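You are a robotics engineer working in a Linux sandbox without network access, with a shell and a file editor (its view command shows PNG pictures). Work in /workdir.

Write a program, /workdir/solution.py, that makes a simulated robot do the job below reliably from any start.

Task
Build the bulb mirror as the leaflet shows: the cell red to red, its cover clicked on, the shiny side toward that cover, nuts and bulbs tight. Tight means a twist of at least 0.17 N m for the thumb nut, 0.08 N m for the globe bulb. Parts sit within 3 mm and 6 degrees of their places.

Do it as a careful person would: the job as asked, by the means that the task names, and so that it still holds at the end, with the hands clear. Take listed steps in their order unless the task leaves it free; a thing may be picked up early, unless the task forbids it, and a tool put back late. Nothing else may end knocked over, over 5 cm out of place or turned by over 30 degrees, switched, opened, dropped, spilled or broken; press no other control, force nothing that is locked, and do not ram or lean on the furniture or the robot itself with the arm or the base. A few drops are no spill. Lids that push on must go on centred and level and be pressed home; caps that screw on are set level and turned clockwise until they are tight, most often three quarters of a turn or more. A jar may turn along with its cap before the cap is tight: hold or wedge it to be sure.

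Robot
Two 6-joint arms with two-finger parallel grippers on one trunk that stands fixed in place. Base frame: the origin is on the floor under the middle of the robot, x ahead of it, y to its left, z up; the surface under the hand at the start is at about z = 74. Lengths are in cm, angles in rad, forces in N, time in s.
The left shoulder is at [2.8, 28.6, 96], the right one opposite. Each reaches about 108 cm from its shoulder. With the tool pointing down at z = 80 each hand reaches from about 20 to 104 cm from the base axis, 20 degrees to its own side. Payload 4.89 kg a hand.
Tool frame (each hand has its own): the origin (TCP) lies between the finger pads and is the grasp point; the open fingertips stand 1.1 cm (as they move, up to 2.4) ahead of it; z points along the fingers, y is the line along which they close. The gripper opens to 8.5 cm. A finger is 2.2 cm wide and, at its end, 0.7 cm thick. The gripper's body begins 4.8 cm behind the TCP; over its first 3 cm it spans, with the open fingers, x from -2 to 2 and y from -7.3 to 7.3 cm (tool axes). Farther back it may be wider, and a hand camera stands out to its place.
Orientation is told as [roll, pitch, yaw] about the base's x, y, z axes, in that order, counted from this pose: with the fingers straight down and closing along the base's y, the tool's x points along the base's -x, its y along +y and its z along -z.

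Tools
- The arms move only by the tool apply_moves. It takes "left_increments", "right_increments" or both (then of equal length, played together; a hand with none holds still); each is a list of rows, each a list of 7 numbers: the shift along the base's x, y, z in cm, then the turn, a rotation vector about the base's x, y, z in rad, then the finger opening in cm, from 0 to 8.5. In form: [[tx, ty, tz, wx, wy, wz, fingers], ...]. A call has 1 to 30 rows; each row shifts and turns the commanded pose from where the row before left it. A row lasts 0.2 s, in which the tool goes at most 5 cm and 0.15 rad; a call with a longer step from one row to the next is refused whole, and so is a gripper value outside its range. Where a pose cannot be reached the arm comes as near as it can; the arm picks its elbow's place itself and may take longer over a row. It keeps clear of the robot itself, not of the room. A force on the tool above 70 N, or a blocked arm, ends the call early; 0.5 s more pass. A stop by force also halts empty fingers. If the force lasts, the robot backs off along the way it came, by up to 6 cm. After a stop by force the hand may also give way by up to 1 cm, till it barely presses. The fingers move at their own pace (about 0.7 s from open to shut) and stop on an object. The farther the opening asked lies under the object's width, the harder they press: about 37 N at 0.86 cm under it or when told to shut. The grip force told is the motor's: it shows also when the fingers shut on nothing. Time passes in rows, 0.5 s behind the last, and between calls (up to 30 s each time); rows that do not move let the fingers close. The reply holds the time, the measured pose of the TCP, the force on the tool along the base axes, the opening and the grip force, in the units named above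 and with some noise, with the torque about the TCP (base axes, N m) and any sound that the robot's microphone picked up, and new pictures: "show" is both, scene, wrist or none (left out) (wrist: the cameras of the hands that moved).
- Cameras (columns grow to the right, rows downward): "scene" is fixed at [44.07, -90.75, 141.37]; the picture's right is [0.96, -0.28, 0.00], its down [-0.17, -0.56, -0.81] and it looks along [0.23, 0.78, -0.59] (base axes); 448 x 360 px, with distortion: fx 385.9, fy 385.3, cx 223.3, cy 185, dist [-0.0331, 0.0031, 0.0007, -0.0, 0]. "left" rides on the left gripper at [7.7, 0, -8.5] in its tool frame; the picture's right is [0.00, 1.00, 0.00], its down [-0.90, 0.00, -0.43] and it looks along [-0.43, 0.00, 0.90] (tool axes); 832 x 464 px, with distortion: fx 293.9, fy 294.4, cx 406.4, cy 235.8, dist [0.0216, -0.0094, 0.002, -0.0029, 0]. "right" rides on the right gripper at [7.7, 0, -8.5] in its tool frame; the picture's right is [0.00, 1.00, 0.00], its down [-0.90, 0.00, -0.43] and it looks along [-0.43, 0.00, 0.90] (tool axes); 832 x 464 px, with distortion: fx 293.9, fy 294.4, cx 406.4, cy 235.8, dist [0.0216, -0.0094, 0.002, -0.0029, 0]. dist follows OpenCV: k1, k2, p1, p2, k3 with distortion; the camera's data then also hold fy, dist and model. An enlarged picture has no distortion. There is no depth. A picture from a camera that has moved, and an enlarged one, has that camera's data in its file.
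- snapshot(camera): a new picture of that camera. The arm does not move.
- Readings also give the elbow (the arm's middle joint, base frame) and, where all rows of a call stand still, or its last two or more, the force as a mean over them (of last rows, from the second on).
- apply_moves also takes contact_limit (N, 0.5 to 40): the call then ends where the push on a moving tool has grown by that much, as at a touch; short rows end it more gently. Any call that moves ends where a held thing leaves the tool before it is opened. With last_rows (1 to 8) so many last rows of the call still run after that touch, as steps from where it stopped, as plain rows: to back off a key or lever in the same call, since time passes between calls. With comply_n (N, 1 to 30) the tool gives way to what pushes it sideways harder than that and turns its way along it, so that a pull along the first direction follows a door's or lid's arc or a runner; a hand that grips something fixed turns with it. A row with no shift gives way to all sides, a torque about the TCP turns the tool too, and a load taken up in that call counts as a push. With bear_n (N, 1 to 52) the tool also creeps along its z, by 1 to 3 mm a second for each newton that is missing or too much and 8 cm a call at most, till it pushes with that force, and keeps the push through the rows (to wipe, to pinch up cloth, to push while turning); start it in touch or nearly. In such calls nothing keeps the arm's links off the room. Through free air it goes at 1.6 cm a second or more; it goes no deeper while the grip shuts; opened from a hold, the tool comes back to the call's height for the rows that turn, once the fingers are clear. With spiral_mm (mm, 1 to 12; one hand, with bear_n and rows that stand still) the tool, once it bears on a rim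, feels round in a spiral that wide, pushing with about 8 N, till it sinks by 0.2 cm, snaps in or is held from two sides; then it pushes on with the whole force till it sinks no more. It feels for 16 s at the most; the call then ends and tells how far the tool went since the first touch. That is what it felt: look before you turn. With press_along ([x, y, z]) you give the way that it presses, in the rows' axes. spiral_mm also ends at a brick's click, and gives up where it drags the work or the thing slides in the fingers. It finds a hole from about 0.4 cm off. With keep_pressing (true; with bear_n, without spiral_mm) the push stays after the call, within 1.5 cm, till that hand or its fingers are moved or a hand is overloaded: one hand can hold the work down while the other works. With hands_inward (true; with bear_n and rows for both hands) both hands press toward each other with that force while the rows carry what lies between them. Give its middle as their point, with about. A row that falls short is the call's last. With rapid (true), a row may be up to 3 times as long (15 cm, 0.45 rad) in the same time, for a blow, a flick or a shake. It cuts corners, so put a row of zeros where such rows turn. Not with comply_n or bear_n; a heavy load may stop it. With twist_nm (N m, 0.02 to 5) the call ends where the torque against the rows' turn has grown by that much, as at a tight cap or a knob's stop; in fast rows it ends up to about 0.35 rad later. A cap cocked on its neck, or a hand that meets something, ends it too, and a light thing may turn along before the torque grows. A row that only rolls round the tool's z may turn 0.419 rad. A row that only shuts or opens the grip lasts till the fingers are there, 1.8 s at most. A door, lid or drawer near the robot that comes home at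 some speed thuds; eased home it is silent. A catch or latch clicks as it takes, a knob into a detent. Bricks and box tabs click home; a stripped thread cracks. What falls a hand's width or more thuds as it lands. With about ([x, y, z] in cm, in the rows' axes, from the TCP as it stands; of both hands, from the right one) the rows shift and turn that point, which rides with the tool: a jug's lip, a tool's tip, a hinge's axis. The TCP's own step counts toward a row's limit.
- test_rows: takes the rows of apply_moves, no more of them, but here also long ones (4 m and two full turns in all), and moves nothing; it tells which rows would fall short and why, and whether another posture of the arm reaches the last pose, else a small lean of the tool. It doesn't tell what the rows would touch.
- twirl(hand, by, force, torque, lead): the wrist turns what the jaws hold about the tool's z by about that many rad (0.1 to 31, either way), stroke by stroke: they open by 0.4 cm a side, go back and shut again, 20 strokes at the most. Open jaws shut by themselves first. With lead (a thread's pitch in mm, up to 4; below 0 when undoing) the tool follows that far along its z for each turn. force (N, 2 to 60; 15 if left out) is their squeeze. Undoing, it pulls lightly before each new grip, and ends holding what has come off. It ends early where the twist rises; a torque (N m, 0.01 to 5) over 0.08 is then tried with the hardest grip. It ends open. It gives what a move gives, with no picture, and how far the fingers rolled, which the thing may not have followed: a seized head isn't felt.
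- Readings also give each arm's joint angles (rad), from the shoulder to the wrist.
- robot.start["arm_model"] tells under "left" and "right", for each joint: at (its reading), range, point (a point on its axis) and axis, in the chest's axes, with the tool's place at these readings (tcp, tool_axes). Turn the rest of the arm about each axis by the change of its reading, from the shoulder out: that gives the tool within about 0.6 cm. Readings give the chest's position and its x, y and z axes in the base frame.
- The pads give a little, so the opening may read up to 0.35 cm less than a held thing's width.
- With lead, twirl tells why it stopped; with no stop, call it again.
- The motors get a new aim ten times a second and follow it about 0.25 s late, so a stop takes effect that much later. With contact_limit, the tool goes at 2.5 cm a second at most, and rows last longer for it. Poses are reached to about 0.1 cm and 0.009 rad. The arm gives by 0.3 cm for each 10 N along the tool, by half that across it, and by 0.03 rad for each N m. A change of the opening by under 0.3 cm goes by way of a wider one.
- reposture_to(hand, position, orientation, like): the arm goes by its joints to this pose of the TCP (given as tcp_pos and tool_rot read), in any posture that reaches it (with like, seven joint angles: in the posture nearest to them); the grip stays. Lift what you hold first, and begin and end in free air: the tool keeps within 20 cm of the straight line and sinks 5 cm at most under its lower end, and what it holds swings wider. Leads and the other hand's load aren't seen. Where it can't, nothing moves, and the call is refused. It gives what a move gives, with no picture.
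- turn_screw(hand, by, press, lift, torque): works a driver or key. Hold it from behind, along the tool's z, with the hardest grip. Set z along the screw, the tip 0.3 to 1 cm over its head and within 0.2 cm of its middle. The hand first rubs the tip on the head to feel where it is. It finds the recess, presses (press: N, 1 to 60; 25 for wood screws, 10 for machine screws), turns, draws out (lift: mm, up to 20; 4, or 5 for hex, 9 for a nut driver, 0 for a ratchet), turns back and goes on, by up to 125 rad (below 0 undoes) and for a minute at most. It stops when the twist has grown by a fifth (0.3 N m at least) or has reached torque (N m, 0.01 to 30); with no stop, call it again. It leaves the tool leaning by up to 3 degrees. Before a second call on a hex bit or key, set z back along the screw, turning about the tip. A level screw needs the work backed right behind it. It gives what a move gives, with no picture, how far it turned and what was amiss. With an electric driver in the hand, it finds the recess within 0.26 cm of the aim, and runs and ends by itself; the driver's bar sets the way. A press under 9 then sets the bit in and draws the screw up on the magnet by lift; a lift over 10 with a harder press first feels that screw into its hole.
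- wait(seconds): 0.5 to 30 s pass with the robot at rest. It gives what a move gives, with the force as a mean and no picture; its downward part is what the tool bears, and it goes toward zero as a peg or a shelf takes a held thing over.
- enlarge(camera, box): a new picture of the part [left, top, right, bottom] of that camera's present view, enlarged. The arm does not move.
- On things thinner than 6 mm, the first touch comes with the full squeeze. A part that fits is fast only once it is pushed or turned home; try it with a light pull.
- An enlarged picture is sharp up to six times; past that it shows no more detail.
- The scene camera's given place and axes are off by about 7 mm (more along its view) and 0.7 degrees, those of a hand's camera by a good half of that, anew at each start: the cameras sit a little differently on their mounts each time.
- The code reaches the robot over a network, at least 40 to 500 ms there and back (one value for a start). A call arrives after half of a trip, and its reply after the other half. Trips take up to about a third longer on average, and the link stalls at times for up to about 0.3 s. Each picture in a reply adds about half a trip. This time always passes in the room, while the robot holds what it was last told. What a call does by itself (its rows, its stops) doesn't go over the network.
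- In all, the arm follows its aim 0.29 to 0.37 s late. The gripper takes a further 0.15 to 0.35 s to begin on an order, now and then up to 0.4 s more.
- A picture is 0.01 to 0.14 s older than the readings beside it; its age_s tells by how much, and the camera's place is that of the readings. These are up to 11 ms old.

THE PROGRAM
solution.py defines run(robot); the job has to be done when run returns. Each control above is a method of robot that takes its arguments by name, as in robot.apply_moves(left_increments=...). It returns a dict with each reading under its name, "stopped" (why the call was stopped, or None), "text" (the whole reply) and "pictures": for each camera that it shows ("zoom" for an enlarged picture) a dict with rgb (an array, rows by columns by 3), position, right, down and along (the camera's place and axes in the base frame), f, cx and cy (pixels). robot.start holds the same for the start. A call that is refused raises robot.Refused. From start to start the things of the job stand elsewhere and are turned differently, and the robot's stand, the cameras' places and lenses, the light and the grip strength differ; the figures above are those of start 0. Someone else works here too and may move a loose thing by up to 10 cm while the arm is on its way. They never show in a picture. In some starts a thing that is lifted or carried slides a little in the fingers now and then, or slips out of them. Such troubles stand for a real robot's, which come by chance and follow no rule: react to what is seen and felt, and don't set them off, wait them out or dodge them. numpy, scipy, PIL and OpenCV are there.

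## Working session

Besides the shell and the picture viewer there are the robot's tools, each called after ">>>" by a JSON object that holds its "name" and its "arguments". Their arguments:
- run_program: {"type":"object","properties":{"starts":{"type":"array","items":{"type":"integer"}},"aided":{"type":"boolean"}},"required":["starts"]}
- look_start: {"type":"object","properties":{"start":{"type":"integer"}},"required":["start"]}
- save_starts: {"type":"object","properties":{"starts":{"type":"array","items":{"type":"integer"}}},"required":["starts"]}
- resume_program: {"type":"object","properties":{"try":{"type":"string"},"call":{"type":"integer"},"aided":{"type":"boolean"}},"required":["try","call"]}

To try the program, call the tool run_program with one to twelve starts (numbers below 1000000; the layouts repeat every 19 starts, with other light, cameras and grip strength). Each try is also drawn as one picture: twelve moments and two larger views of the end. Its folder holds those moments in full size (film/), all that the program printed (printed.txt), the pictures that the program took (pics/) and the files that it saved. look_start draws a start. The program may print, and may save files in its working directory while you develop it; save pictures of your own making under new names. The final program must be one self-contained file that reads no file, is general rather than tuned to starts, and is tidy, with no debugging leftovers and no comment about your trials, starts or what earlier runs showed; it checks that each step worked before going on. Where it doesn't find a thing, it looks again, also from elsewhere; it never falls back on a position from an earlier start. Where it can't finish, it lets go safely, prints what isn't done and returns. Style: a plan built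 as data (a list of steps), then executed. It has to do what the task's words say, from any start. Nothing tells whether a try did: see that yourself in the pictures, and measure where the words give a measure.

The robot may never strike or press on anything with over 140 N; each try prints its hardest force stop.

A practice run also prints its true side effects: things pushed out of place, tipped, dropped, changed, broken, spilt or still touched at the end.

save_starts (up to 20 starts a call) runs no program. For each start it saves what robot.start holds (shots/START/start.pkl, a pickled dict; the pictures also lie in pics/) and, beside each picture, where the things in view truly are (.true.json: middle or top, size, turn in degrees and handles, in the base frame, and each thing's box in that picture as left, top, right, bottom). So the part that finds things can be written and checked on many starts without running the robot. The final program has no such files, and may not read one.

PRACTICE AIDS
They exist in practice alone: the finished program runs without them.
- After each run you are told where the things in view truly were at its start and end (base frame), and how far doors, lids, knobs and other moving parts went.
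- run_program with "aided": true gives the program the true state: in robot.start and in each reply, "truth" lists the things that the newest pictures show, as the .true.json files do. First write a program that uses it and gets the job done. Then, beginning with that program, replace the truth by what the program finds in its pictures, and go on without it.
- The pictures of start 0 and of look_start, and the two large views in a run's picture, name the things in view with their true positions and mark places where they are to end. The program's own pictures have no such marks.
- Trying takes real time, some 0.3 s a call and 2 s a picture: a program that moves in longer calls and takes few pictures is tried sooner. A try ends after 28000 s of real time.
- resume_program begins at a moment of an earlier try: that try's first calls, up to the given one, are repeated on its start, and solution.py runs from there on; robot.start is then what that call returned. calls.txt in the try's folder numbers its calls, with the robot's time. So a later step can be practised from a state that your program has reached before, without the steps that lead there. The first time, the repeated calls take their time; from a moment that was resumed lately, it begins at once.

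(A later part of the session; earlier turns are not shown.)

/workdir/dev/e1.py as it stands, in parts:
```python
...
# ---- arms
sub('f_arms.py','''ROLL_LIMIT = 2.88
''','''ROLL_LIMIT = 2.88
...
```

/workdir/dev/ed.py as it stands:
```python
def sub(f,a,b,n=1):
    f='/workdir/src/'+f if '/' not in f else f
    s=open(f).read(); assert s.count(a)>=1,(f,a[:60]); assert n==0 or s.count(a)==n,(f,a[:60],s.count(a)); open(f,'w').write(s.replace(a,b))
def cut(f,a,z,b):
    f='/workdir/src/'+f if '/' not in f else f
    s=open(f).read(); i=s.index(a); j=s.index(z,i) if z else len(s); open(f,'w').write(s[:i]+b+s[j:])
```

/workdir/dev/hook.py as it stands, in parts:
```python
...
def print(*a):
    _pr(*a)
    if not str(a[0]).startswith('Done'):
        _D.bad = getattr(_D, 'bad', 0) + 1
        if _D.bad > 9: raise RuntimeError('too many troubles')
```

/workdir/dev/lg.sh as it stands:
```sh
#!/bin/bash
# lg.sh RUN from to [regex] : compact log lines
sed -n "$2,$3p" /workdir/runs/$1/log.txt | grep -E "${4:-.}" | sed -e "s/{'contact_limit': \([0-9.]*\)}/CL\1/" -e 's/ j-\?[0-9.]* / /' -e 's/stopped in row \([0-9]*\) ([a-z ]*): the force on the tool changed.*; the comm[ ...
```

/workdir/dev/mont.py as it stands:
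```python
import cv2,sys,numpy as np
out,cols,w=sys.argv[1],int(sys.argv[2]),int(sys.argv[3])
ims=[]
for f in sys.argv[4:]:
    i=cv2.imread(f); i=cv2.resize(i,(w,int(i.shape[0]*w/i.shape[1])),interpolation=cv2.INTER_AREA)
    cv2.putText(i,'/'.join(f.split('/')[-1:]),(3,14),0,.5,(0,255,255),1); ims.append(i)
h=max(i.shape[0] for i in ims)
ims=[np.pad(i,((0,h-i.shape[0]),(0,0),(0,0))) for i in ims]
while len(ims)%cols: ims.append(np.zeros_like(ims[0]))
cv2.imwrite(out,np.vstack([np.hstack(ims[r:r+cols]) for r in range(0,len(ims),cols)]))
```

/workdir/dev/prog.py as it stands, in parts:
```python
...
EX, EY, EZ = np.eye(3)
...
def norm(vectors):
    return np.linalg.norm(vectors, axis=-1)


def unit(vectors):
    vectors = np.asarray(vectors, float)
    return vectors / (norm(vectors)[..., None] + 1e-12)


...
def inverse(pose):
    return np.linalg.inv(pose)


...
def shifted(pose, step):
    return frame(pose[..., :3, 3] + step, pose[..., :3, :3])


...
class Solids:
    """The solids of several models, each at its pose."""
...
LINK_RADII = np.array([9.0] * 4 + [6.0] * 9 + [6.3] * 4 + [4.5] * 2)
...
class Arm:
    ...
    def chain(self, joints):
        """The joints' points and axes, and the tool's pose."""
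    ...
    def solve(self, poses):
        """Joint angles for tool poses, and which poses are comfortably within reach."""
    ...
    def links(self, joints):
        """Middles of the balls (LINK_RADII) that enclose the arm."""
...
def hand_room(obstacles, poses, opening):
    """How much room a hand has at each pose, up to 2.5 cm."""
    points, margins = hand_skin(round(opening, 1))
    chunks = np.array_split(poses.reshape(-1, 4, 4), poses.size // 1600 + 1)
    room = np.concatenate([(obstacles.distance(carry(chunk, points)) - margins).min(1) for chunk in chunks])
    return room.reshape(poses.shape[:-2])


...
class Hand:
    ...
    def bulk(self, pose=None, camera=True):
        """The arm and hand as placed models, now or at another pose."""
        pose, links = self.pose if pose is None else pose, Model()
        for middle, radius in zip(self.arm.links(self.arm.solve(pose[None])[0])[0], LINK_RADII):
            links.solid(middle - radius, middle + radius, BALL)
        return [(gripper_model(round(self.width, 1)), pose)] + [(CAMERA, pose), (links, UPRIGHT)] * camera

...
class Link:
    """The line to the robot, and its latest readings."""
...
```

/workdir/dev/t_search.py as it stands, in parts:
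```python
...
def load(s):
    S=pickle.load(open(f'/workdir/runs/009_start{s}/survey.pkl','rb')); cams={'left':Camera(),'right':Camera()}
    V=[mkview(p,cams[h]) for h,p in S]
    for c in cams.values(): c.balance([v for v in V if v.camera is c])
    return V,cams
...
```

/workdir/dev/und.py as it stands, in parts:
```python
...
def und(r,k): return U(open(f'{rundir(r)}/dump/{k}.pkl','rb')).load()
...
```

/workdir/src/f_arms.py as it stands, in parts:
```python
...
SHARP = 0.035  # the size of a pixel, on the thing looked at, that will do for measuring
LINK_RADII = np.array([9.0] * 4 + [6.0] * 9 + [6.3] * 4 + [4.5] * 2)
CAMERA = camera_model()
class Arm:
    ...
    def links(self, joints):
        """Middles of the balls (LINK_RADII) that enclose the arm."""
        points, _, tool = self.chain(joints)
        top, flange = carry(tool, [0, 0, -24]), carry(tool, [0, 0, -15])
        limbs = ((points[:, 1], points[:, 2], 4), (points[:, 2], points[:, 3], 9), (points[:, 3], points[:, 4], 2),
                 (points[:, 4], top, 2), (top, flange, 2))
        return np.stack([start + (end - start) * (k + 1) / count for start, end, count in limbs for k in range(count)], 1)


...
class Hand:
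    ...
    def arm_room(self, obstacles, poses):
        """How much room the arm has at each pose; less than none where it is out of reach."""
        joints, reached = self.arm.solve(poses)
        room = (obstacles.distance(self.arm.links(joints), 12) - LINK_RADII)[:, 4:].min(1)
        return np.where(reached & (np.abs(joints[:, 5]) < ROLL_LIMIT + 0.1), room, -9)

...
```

```bash
cd /workdir; n=$(grep -n "Done: the second post" runs/015_start19/log.txt | cut -d: -f1); dev/lg.sh 015_start19 $((n)) $((n+60)) | grep -v "enlarge\|snapshot\|align" | tail -32;  grep "FIT.*panel" runs/015_start{27,32}/log.txt | cut -c1-200
```

```text
183 t446 l 3r  [77.19,22.19,84.71] e0.02/0.011 F[-0.1,0.3,-0.1] M[-0.01,0.0,0.04] w0.49/34.8 fetch>take_hold>grip  
184 t448 l 5r CL15 [77.2,22.24,86.17] e0.06/0.010 F[0.5,-0.6,-1.3] M[0.0,0.0,-0.02] w0.49/35.0 fetch>lift  
185 t450 l 4r  [77.23,22.24,89.15] e0.05/0.010 F[0.0,0.6,-0.9] M[0.0,-0.02,-0.04] w0.49/35.2 fetch>lift  
186 t458 l 30r  [79.82,-3.82,102.42] e0.07/0.007 F[-0.8,0.6,-1.4] M[0.03,-0.01,-0.01] w0.49/35.4 insert>travel  
187 t460 l 6r  [80.13,-6.54,102.13] e0.10/0.008 F[-0.3,-0.1,-1.1] M[0.02,-0.01,-0.01] w0.49/35.6 insert>travel  
189 t465 r 8r  [56.33,0.79,110.27] e0.09/0.006 F[-0.1,0.4,-0.8] M[0.0,0.04,0.02] w8.5/0.1 measure_load>vantage>travel  
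191 t466 l 1r  [80.13,-6.52,102.13] e0.02/0.008 F[0.3,1.5,-1.0] M[0.01,-0.01,0.01] w0.49/35.5 insert>measure_load  
  FIT54 panel 2v e0.82(177) c0.36 moved 0.17/0.4 at [80.23 -6.77 97.31] yaw -82.1 tilt 0.2 TRUE d[-0.03  0.17  0.09] yaw -82.0 tilt 0 insert>measure_load>fit
  FIT55 foot 4v e0.91(936) c0.95 moved 0.08/0.1 at [78.21 -7.14 82.1 ] yaw -81.9 tilt 0.0 TRUE d[-0.01  0.04  0.1 ] yaw -82.0 tilt 0 check_foot>follow_foot>fit
  IN panel at [80.2  -6.87 97.01] yaw -82.1 tilt 0.2 TRUE d[-0.1   0.17  0.09] yaw -82.0 tilt 0
198 t476 l 9r CL5 [80.03,-6.65,98.24] e0.07/0.008 F[0.9,-0.3,-1.3] M[-0.01,0.01,0.01] w0.49/35.6 insert>feel_in  
    part rel [ 0.04  1.95 14.  ]
200 t480 l 8r CL5 [80.08,-6.55,96.97] e0.17/0.008 F[0.2,0.9,-0.4] M[0.0,0.02,0.0] w0.49/35.2 insert>feel_in  
    part rel [-0.05  2.01 12.73]
  IN -> True rel [-0.05  0.01 10.53]
201 t485 l 21r CL5 [80.06,-6.57,86.89] e0.08/0.008 F[1.0,0.2,-0.7] M[-0.02,0.01,0.03] w0.49/35.2 insert>press_home  
    part rel [-0.03  1.99  2.65]
202 t488 l 9r CL5 [80.05,-6.58,86.42] e0.48/0.010 F[0.4,0.1,0.7] M[0.11,-0.02,0.02] w0.49/35.6 insert>press_home STOP 8  the force on the tool c 
    part rel [-0.05  1.98  2.18]
203 t490 l 3r  [80.05,-6.58,86.43] e0.01/0.000 F[-0.4,0.4,0.1] M[0.01,-0.04,0.01] w1.27/0.1 release>let_go>grip  
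204 t492 l 4r  [80.06,-6.26,87.91] e0.09/0.000 F[-0.8,0.9,-1.0] M[0.01,0.01,0.0] w1.27/0.1 insert>release  
205 t493 l 4r  [79.98,-5.47,92.33] e0.11/0.000 F[0.5,-0.1,0.5] M[-0.02,0.02,0.0] w1.27/0.2 insert>release  
  FIT56 foot 4v e0.91(979) c0.85 moved 0.06/0.1 at [78.21 -7.14 82.09] yaw -82.0 tilt 0.0 TRUE d[-0.01  0.04  0.11] yaw -82.0 tilt 0 measure_seated>follow_foot>fit
  FIT57 panel 4v e0.97(115) c0.96 moved 0.10/1.0 at [80.08 -6.88 81.64] yaw -82.3 tilt 1.0 TRUE d[ 0.12  0.18 -0.04] yaw -82.0 tilt 0 measure_seated>fit
### The panel is 0.21 cm and 1 degrees off its seat.
### At the panel,shiny side to the cover: there is no free way for the left hand.
### At the panel,shiny side to the cover: there is no free way for the left hand.
### At the panel,shiny side to the cover: there is no free way for the left hand.
### At the panel,shiny side to the cover: there is no free way for the left hand.
### At the panel,shiny side to the cover: there is no free way for the left hand.
### At the panel,shiny side to the cover: there is no free way for the left hand.
### Stopped: the panel,shiny side to the cover did not succeed. Not done: the panel,shiny side to the cover; the light bar; the first nut; the second nut; the middle bulb; the second bulb; t
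runs/015_start27/log.txt:  FIT8 panel 8v e0.86(195) c0.90 moved 0.22/1.5 at [68.45 33.42 80.04] yaw -83.4 tilt 0.2 TRUE d[ 0.15 -0.02 -0.14] yaw -84.0 tilt 0 first_look>refine>fit
runs/015_start27/log.txt:  FIT49 panel 2v e0.95(63) c0.96 moved 0.18/0.4 at [68.47 33.5  79.88] yaw -83.7 tilt 0.2 TRUE d[ 0.13 -0.1   0.02] yaw -84.0 tilt 0 inspect>best_reading>fit
runs/015_start27/log.txt:  FIT50 panel 2v e0.60(156) c0.04 moved 0.13/0.9 at [68.58 33.39 80.01] yaw 96.4 tilt 0.7 TRUE d[ 0.02  0.01 -0.11] yaw -84.0 tilt 0 inspect>best_reading>fit
runs/015_start27/log.txt:  FIT51 panel 10v e0.92(239) c0.93 moved 0.08/0.0 at [68.5  33.46 79.94] yaw -83.6 tilt 0.2 TRUE d[ 0.1  -0.06 -0.04] yaw -84.0 tilt 0 inspect>refine>fit
runs/015_start27/log.txt:  FIT53 panel 4v e0.95(109) c0.96 moved 0.04/0.1 at [68.49 33.48 79.91] yaw -83.7 tilt 0.2 TRUE d[ 0.11 -0.08 -0.01] yaw -84.0 tilt 0 take_hold>refine>fit
runs/015_start27/log.txt:  FIT54 panel 2v e0.95(164) c0.10 moved 0.17/0.3 at [66.5   0.52 97.56] yaw -75.0 tilt 0.1 TRUE d[0.1  0.08 0.04] yaw -75.0 tilt 0 insert>measure_load>fit
runs/015_start27/log.txt:  FIT57 panel 4v e0.85(123) c0.81 moved 0.14/0.8 at [66.64  0.57 81.71] yaw -75.0 tilt 0.8 TRUE d[ 0.06  0.23 -0.11] yaw -75.0 tilt 0 measure_seated>fit
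runs/015_start32/log.txt:  FIT8 panel 8v e0.89(197) c0.93 moved 0.29/0.8 at [68.54 42.93 79.98] yaw -84.3 tilt 0.5 TRUE d[ 0.16 -0.03 -0.08] yaw -84.0 tilt 0 first_look>refine>fit
runs/015_start32/log.txt:  FIT58 panel 1v e0.96(141) c0.96 moved 0.16/0.8 at [68.63 42.82 79.97] yaw -83.8 tilt 0.6 TRUE d[ 0.07  0.08 -0.07] yaw -84.0 tilt 0 inspect>best_reading>fit
runs/015_start32/log.txt:  FIT59 panel 1v e0.95(61) c0.04 moved 0.23/0.6 at [68.69 42.79 79.89] yaw 96.1 tilt 0.4 TRUE d[0.01 0.11 0.01] yaw -84.0 tilt 0 inspect>best_reading>fit
runs/015_start32/log.txt:  FIT60 panel 9v e0.84(351) c0.95 moved 0.16/0.7 at [68.53 42.88 80.06] yaw -84.2 tilt 0.4 TRUE d[ 0.17  0.02 -0.16] yaw -84.0 tilt 0 inspect>refine>fit
runs/015_start32/log.txt:  FIT62 panel 3v e0.90(155) c0.96 moved 0.23/0.2 at [68.67 42.8  79.92] yaw -84.0 tilt 0.4 TRUE d[ 0.03  0.1  -0.02] yaw -84.0 tilt 0 take_hold>refine>fit
runs/015_start32/log.txt:  FIT63 panel 2v e0.95(88) c0.96 moved 0.87/0.5 at [62.89 11.06 96.49] yaw 87.1 tilt 0.5 TRUE d[0.11 0.04 0.01] yaw 87.0 tilt 0 insert>measure_load>fit
runs/015_start32/log.txt:  FIT66 panel 4v e0.94(106) c0.76 moved 0.14/0.7 at [63.4  11.31 81.68] yaw 86.7 tilt 0.7 TRUE d[-0.    0.09 -0.08] yaw 87.0 tilt 0 measure_seated>fit
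runs/015_start32/log.txt:  FIT67 panel 1v e0.93(43) c0.96 moved 0.12/1.1 at [63.41 11.37 81.57] yaw 87.2 tilt 0.5 TRUE d[-0.01  0.03  0.03] yaw 87.0 tilt 0 inspect>best_reading>fit
runs/015_start32/log.txt:  FIT68 panel 1v e0.66(99) c0.04 moved 0.20/1.3 at [63.25 11.42 81.78] yaw -92.8 tilt 0.7 TRUE d[ 0.15 -0.02 -0.18] yaw 87.0 tilt 0 inspect>best_reading>fit
runs/015_start32/log.txt:  FIT69 panel 5v e0.98(125) c0.90 moved 0.23/1.1 at [63.4  11.57 81.66] yaw 86.8 tilt 0.7 TRUE d[ 0.   -0.17 -0.06] yaw 87.0 tilt 0 inspect>refine>fit
runs/015_start32/log.txt:  FIT71 panel 3v e0.97(102) c0.96 moved 0.08/0.7 at [63.33 11.62 81.69] yaw 86.8 tilt 0.1 TRUE d[ 0.07 -0.22 -0.09] yaw 87.0 tilt 0 take_hold>refine>fit
runs/015_start32/log.txt:  FIT73 panel 4v e0.96(108) c0.74 moved 0.12/0.6 at [63.37 11.06 81.71] yaw 87.1 tilt 0.6 TRUE d[-0.07 -0.06 -0.11] yaw 87.0 tilt 0 measure_seated>fit
```

```bash
cd /workdir/dev; export OMP_NUM_THREADS=1 OPENBLAS_NUM_THREADS=1; cat > t_self.py <<'EOF'
from und import *
class R: pass
def hands_of(n):
    r=R(); r.start=pickle.load(open(f'/workdir/shots/{n%19}/start.pkl','rb')); return Link(r).hands
def poses(run,k,H):
    d=und(run,k); P={}
    for v in d['views']:
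        h=[h for h in H if h.side==v.side][0]
        sol=v.robot
        P[v.side]=v.told
    return d,P
if __name__=='__main__':
  for run,k,dz,tl,tr in (('015_start21',47,-14.5,[62.35,16.91,102.25],[41.55,11.91,107.28]),('015_start19',54,-15.7,[80.13,-6.52,102.13],[56.33,0.79,110.27])):
    H=hands_of(int(run.split('start')[1])); d,P=poses(run,k,H); L,Rr=H
    # orientation from told pose (zoom views may be re-aimed) 
    out={}
    for h,t in((L,tl),(Rr,tr)):
        p=P[h.side]@inverse(h.mount); print(h.side,p[:3,3],t,p[:3,2]); out[h.side]=p
    for z in (0,-5,-10,dz,dz-1.3):
        pl=shifted(out['left'],z*EZ); pr=out['right']
        jl=L.arm.solve(pl[None])[0]; jr=Rr.arm.solve(pr[None])[0]; A=L.arm.links(jl)[0]; B=Rr.arm.links(jr)[0]
        D=norm(A[:,None]-B[None])-LINK_RADII[:,None]-LINK_RADII[None]; i,j=np.unravel_index(D.argmin(),D.shape)
        print(z,'links',D.min().round(1),i,j,A[i],B[j],'handR vs L',hand_room(Solids(L.bulk(pl)),pr[None],8.5),'handL vs R',hand_room(Solids(Rr.bulk(pr)),pl[None],2))
    print(L.arm.chain(jl)[0],Rr.arm.chain(jr)[0])
EOF
python t_self.py; python und.py 015_start19 57
```

```text
left [ 62.33  16.93 102.26] [62.35, 16.91, 102.25] [ 0.  0. -1.]
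right [ 41.54  11.9  107.28] [41.55, 11.91, 107.28] [ 0.59 -0.   -0.81]
0 links 11.3 14 18 [ 52.52  18.84 126.47] [ 32.72  11.9  119.41] handR vs L [2.55] handL vs R [2.55]
-5 links 10.3 14 18 [ 52.52  18.84 121.47] [ 32.72  11.9  119.41] handR vs L [2.55] handL vs R [2.55]
-10 links 10.4 14 18 [ 52.52  18.84 116.47] [ 32.72  11.9  119.41] handR vs L [2.55] handL vs R [2.55]
-14.5 links 9.9 2 16 [ 18.5   35.4  124.84] [ 27.43  11.91 126.69] handR vs L [2.55] handL vs R [2.55]
-15.8 links 9.6 2 16 [ 19.01  35.3  124.59] [ 27.43  11.91 126.69] handR vs L [2.55] handL vs R [2.55]
[[[  6.    42.01  96.  ]
  [  3.24  28.49  96.  ]
  [ 24.27  37.57 134.12]
  [ 55.05  31.29 110.67]
  [ 52.52  18.84 110.67]
  [ 62.32  16.88 100.67]]] [[[  6.   -41.99  96.  ]
  [ -5.31 -34.09  96.  ]
  [ 11.49 -32.9  137.16]
  [ 32.43  -2.93 123.02]
  [ 22.02   4.35 123.02]
  [ 33.18  11.9  118.77]]]
left [ 80.15  -6.61 102.14] [80.13, -6.52, 102.13] [ 0.03 -0.17 -0.99]
right [ 56.35   0.72 110.21] [56.33, 0.79, 110.27] [ 0.55 -0.2  -0.81]
0 links 8.3 7 18 [ 55.26  21.07 121.12] [ 48.06   3.79 122.33] handR vs L [2.55] handL vs R [2.55]
-5 links 8.4 7 18 [ 54.93  21.2  119.47] [ 48.06   3.79 122.33] handR vs L [2.55] handL vs R [2.55]
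-10 links 8.9 7 18 [ 55.01  21.17 117.11] [ 48.06   3.79 122.33] handR vs L [2.55] handL vs R [2.55]
-15.7 links 9.9 3 16 [ 39.6   27.48 117.59] [ 43.08   5.63 129.6 ] handR vs L [2.55] handL vs R [2.55]
-17.0 links 10.0 3 16 [ 39.8   27.4  117.22] [ 43.08   5.63 129.6 ] handR vs L [2.55] handL vs R [2.55]
[[[  5.99  42.01  96.  ]
  [  0.76  29.24  96.  ]
  [ 39.8   27.4  117.22]
  [ 75.07  12.95 108.1 ]
  [ 70.26   1.2  108.1 ]
  [ 79.75  -4.24  99.14]]] [[[  5.99 -41.99  96.  ]
  [ -2.76 -31.32  96.  ]
  [ 14.58 -34.03 136.86]
  [ 43.78 -10.09 126.31]
  [ 35.72  -0.28 126.31]
  [ 48.5    3.63 121.68]]]
```

View /workdir/tmp/a.png

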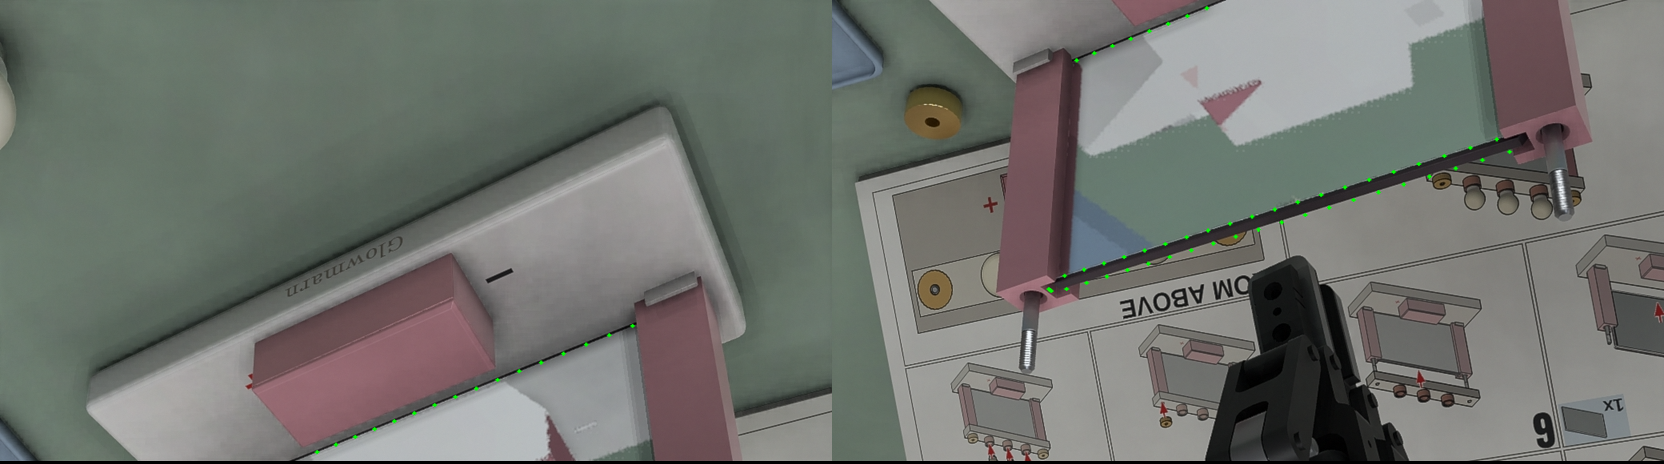

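```bash
cd /workdir; awk '$1>=163 && $1<=327' runs/015_start21/log.txt | grep -E "press_home|travel|settle" | sed -e 's/F\[[^]]*\]//' -e 's/M\[[^]]*\]//' | awk '$1!=p+1{print} {p=$1}' | cut -c1-150 | head -50; awk '$1>=229 && $1<=236' runs/015_start21/log.txt | cut -c1-200;  ls runs/015_start21/film
```

```text
163 t417 l 27r {'contact_limit': 5} [62.46, 16.83, 87.78] e0.68/0.006   w1.99/26.9 j1.772 insert>press_home  
182 t451 l 27r {'contact_limit': 5} [62.47, 16.84, 87.84] e0.76/0.006   w1.99/27.3 j1.773 insert>press_home  
201 t486 l 27r {'contact_limit': 5} [62.58, 16.89, 88.01] e0.96/0.006   w1.99/26.7 j1.772 insert>press_home  
222 t524 l 27r {'contact_limit': 5} [62.41, 16.99, 87.33] e0.26/0.004   w1.99/26.9 j1.759 insert>press_home  
232 t556 r 15r  [48.04, -42.14, 108.1] e0.18/0.004   w8.51/0.1 j0.857 travel>park>travel  
237 t573 r 15r  [41.37, 11.87, 107.43] e0.09/0.005   w8.51/0.1 j0.866 measure_load>vantage>travel  
248 t591 l 27r {'contact_limit': 5} [62.45, 16.9, 87.76] e0.69/0.007   w1.99/26.6 j1.77 insert>press_home  
267 t626 l 27r {'contact_limit': 5} [62.51, 16.96, 87.85] e0.76/0.007   w1.99/27.1 j1.768 insert>press_home  
287 t662 l 27r {'contact_limit': 5} [62.37, 16.93, 87.68] e0.59/0.007   w1.99/26.5 j1.77 insert>press_home  
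306 t697 l 27r {'contact_limit': 5} [62.43, 16.9, 87.8] e0.69/0.007   w1.99/27.0 j1.77 insert>press_home  
315 t717 r 15r  [48.33, -42.07, 107.77] e0.41/0.003   w8.51/0.1 j0.862 travel>park>travel  
318 t731 r 30r  [60.28, -13.96, 97.07] e0.44/0.003   w8.51/0.1 j-2.222 measure_load>vantage>travel  
229 t544 l 14r {'contact_limit': 12} [62.41, 16.92, 87.35] e5.29/0.004 F[0.9, -0.6, -0.4] M[0.01, 0.0, 0.02] w1.99/26.5 j1.761 insert>press_home  
230 t546 l 3r  [62.39, 16.91, 87.55] e5.29/0.004 F[0.2, -0.1, -0.6] M[0.01, 0.02, -0.02] w1.99/26.5 j1.761 insert>press_home  
231 t551 l 20r  [62.39, 16.89, 102.34] e5.30/0.004 F[0.5, 0.1, 0.0] M[-0.01, 0.01, -0.02] w1.99/26.9 j1.761 insert  
232 t556 r 15r  [48.04, -42.14, 108.1] e0.18/0.004 F[0.1, -0.8, 0.0] M[0.01, 0.0, -0.02] w8.51/0.1 j0.857 travel>park>travel  
233 t561 l 19r  [48.15, -0.24, 92.5] e5.18/0.006 F[0.3, -0.2, -0.7] M[0.02, -0.02, 0.06] w1.99/26.9 j1.859 insert>set_down>travel  
234 t562 l 3r  [48.15, -0.24, 92.51] e5.19/0.006 F[0.7, 0.3, -0.8] M[-0.02, -0.01, -0.03] w1.99/26.6 j1.859 set_down>travel>settle  
235 t567 l 17r  [62.51, 17.01, 102.52] e0.23/0.007 F[-0.3, 0.1, -1.0] M[0.0, 0.01, 0.0] w1.99/27.1 j1.768 insert>travel  
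236 l enlarge [336, 187, 474, 385] insert>measure_load>look
00_0s.png
01_30s.png
02_82s.png
03_115s.png
04_160s.png
05_203s.png
06_247s.png
07_313s.png
08_399s.png
09_496s.png
10_617s.png
11_749s.png
```

```bash
cd /workdir; python dev/mont.py tmp/a.png 2 800 runs/015_start21/film/08_399s.png runs/015_start21/film/09_496s.png runs/015_start19/film/11*.png runs/015_start19/film/10*.png; python - <<'EOF'
import pickle
s=pickle.load(open('/workdir/shots/2/start.pkl','rb'))
for side in ('left','right'):
    m=s['arm_model'][side]
    for k in ('at','range','point','axis'): print(side,k,m[k])
    print(s[side+'_elbow'])
EOF
```

```text
left at [-0.14329, -0.02077, 0.0, 1.91655, 1.8956, 1.5708, -0.14329]
left range [[-2.96706, 2.96706], [-1.65806, 1.95477], [0.0, 0.0], [0.03491, 2.86234], [-1.15192, 4.76475], [-2.96706, 2.96706], [-3.05433, 3.05433]]
left point [[6.0, 42.0, 0.0], [7.97, 28.34, 0.0], [7.97, 28.34, 0.0], [5.22, 41.18, 42.49], [41.99, 46.49, 29.98], [43.81, 33.92, 29.98], [53.7, 35.34, 19.98]]
left axis [[0.0, 0.0, -1.0], [-0.1428, 0.9897, 0.0], [0.0, 0.0, 0.0], [-0.1428, 0.9897, 0.0], [0.1428, -0.9897, 0.0], [0.9897, 0.1428, 0.0], [0.0, 0.0, 1.0]]
[5.2, 41.22, 138.32]
right at [0.39759, 0.2721, 0.0, 1.5399, 1.81252, 1.57097, 0.39741]
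right range [[-2.96706, 2.96706], [-1.65806, 1.95477], [0.0, 0.0], [0.03491, 2.86234], [-1.15192, 4.76475], [-2.96706, 2.96706], [-3.05433, 3.05433]]
right point [[6.0, -42.0, 0.0], [0.66, -29.28, 0.0], [0.66, -29.28, 0.0], [16.26, -36.93, 40.94], [51.35, -22.19, 31.57], [46.44, -10.48, 31.57], [55.66, -6.61, 21.58]]
right axis [[0.0, 0.0, 1.0], [-0.3872, 0.922, 0.0], [0.0, 0.0, 0.0], [-0.3872, 0.922, 0.0], [0.3872, -0.922, 0.0], [-0.922, -0.3872, -0.0005], [0.0005, 0.0001, -1.0]]
[16.41, -36.82, 136.54]
```

View /workdir/tmp/a.png

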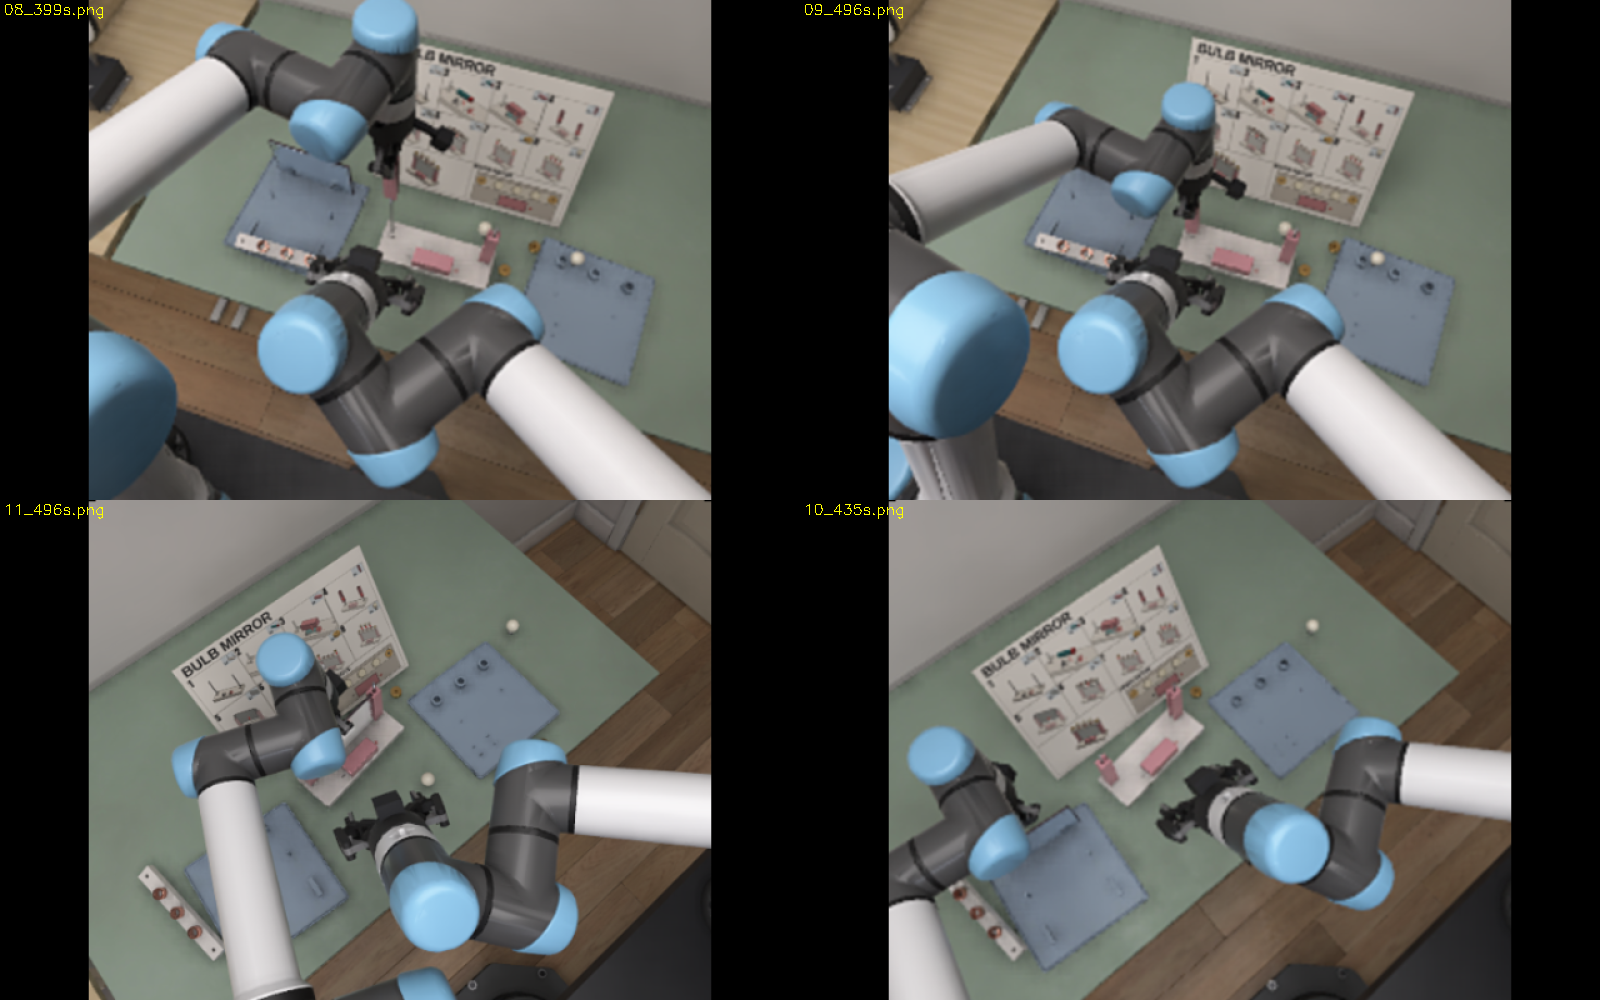

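```bash
cd /workdir/dev; export OMP_NUM_THREADS=1 OPENBLAS_NUM_THREADS=1; python - <<'EOF'
from ed import *
sub('f_arms.py','LINK_RADII = np.array([9.0] * 4 + [6.0] * 9 + [6.3] * 4 + [4.5] * 2)','LINK_RADII = np.array([7.0] * 5 + [7.5] * 3 + [6.0] * 9 + [6.3] * 4 + [4.5] * 2)')
cut('f_arms.py','        limbs = ((points[:, 1], points[:, 2], 4)','        return np.stack([start + (end','''        inward = unit(points[:, 1] - points[:, 0])
        limbs = ((points[:, 1], points[:, 2] + 13 * inward, 5), (points[:, 2] + 22 * inward, points[:, 2] + inward, 3),
                 (points[:, 2], points[:, 3], 9), (points[:, 3], points[:, 4], 2), (points[:, 4], top, 2), (top, flange, 2))
''')
sub('f_arms.py','- LINK_RADII)[:, 4:].min(1)','- LINK_RADII)[:, 3:].min(1)')
EOF
python t_self.py | grep links; grep -n "class Solids" -A62 ../src/b_models.py
```

```text
0 links 6.3 5 20 [ 14.96  24.16 136.66] [ 27.43  11.91 126.69] handR vs L [2.55] handL vs R [2.55]
-5 links 5.0 5 20 [ 16.45  23.85 136.17] [ 27.43  11.91 126.69] handR vs L [2.55] handL vs R [2.55]
-10 links 3.2 5 20 [ 18.43  23.45 135.42] [ 27.43  11.91 126.69] handR vs L [2.55] handL vs R [2.55]
-14.5 links 1.4 5 20 [ 20.59  23.01 134.45] [ 27.43  11.91 126.69] handR vs L [2.55] handL vs R [2.55]
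-15.8 links 0.8 5 20 [ 21.27  22.87 134.12] [ 27.43  11.91 126.69] handR vs L [2.55] handL vs R [2.55]
0 links 2.1 5 19 [ 33.72  13.68 117.93] [ 39.4    2.68 127.95] handR vs L [2.55] handL vs R [2.55]
-5 links 1.9 5 19 [ 33.13  13.93 118.97] [ 39.4    2.68 127.95] handR vs L [2.55] handL vs R [2.55]
-10 links 1.9 5 19 [ 33.27  13.87 118.73] [ 39.4    2.68 127.95] handR vs L [2.55] handL vs R [2.55]
-15.7 links 2.2 5 19 [ 33.91  13.6  117.59] [ 39.4    2.68 127.95] handR vs L [2.55] handL vs R [2.55]
-17.0 links 2.3 5 19 [ 34.11  13.52 117.22] [ 39.4    2.68 127.95] handR vs L [2.55] handL vs R [2.55]
98:class Solids:
99-    """The solids of several models, each at its pose."""
100-
101-    def __init__(self, placed, margin=0.0):
102-        placed = list(placed)
103-        rows = np.vstack([np.zeros((0, 8))] + [model.solids for model, _ in placed])
104-        poses = np.array([pose for model, pose in placed for _ in model.solids]).reshape(-1, 4, 4)
105-        self.kind, self.half, self.rounding = rows[:, 0], rows[:, 4:7] + margin, rows[:, 7]
106-        self.axes = poses[:, :3, :3]
107-        self.middle = (poses @ np.c_[rows[:, 1:4], np.ones(len(rows))][..., None])[:, :3, 0]
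108-
109-    def __add__(self, other):
110-        both = Solids([])
111-        vars(both).update({name: np.concatenate([column, vars(other)[name]]) for name, column in vars(self).items()})
112-        return both
113-
114-    def distance(self, points, far=3.0):
115-        """How far each point is from the nearest solid, up to far."""
116-        flat = points.reshape(-1, 3)
117-        nearest = np.full(len(flat), far)
118-        extent = (np.abs(self.axes) @ self.half[..., None])[..., 0] + far
119-        near = ((self.middle + extent > flat.min(0)) & (self.middle - extent < flat.max(0))).all(1)
120-        for k in np.flatnonzero(near):
121-            close = np.flatnonzero((np.abs(flat - self.middle[k]) < extent[k]).all(1))
122-            local, half = np.abs((flat[close] - self.middle[k]) @ self.axes[k]), self.half[k]
123-            if self.kind[k] == BOX:
124-                over = local - half
125-            elif self.kind[k] == ROD:
126-                over = np.c_[norm(local[:, :2]) - half[0], local[:, 2] - half[2]]
127-            else:
128-                over = norm(local)[:, None] - half[0]
129-            nearest[close] = np.minimum(nearest[close], norm(np.maximum(over, 0)) + np.minimum(over.max(1), 0))
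130-        return nearest.reshape(points.shape[:-1])
131-
132-    def hides(self, points, eye, grow):
133-        """Which points are hidden from the eye by the solids, grown by a margin."""
134-        if not len(points) or not len(self.kind):
135-            return np.zeros(len(points), bool)
136-        way = points.mean(0) - eye
137-        along = np.clip((self.middle - eye) @ way / (way @ way), 0, 1)
138-        near = norm(eye + along[:, None] * way - self.middle) < norm(self.half) + norm(points - eye - way).max() + 1
139-        kind, axes = self.kind[near, None], self.axes[near]
140-        half = (self.half + grow - 0.42 * self.rounding[:, None] * (grow < 0))[near, None]
141-        start, ray = (points - self.middle[near, None]) @ axes, (eye - points) @ axes + 1e-9
142-        ends = (-half - start) / ray, (half - start) / ray
143-        enter, leave = np.minimum(*ends).max(2), np.maximum(*ends).min(2)
144-        across = np.where(kind[..., None] == ROD, [1, 1, 0], 1)
145-        start, ray = start * across, ray * across
146-        length = (ray * ray).sum(2)
147-        closest = -(start * ray).sum(2) / length
148-        inside = closest ** 2 - ((start * start).sum(2) - half[..., 0] ** 2) / length
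149-        chord = np.where(kind == BOX, np.inf, np.sqrt(np.maximum(inside, 0)))
150-        enter, leave = np.maximum(enter, closest - chord), np.minimum(leave, closest + chord)
151-        return ((leave > np.maximum(enter, 0)) & (enter < 1)).any(0)
152-
153-
154-def tip_reach(opening):
155-    """How far the fingertips stand ahead of the TCP."""
156-    return float(np.interp(opening, (2, 3.3, 5, 6, 8.5), (2.42, 2.33, 2.1, 1.9, 1.1)))
157-
158-
159-@lru_cache(maxsize=None)
160-def gripper_model(opening):
```

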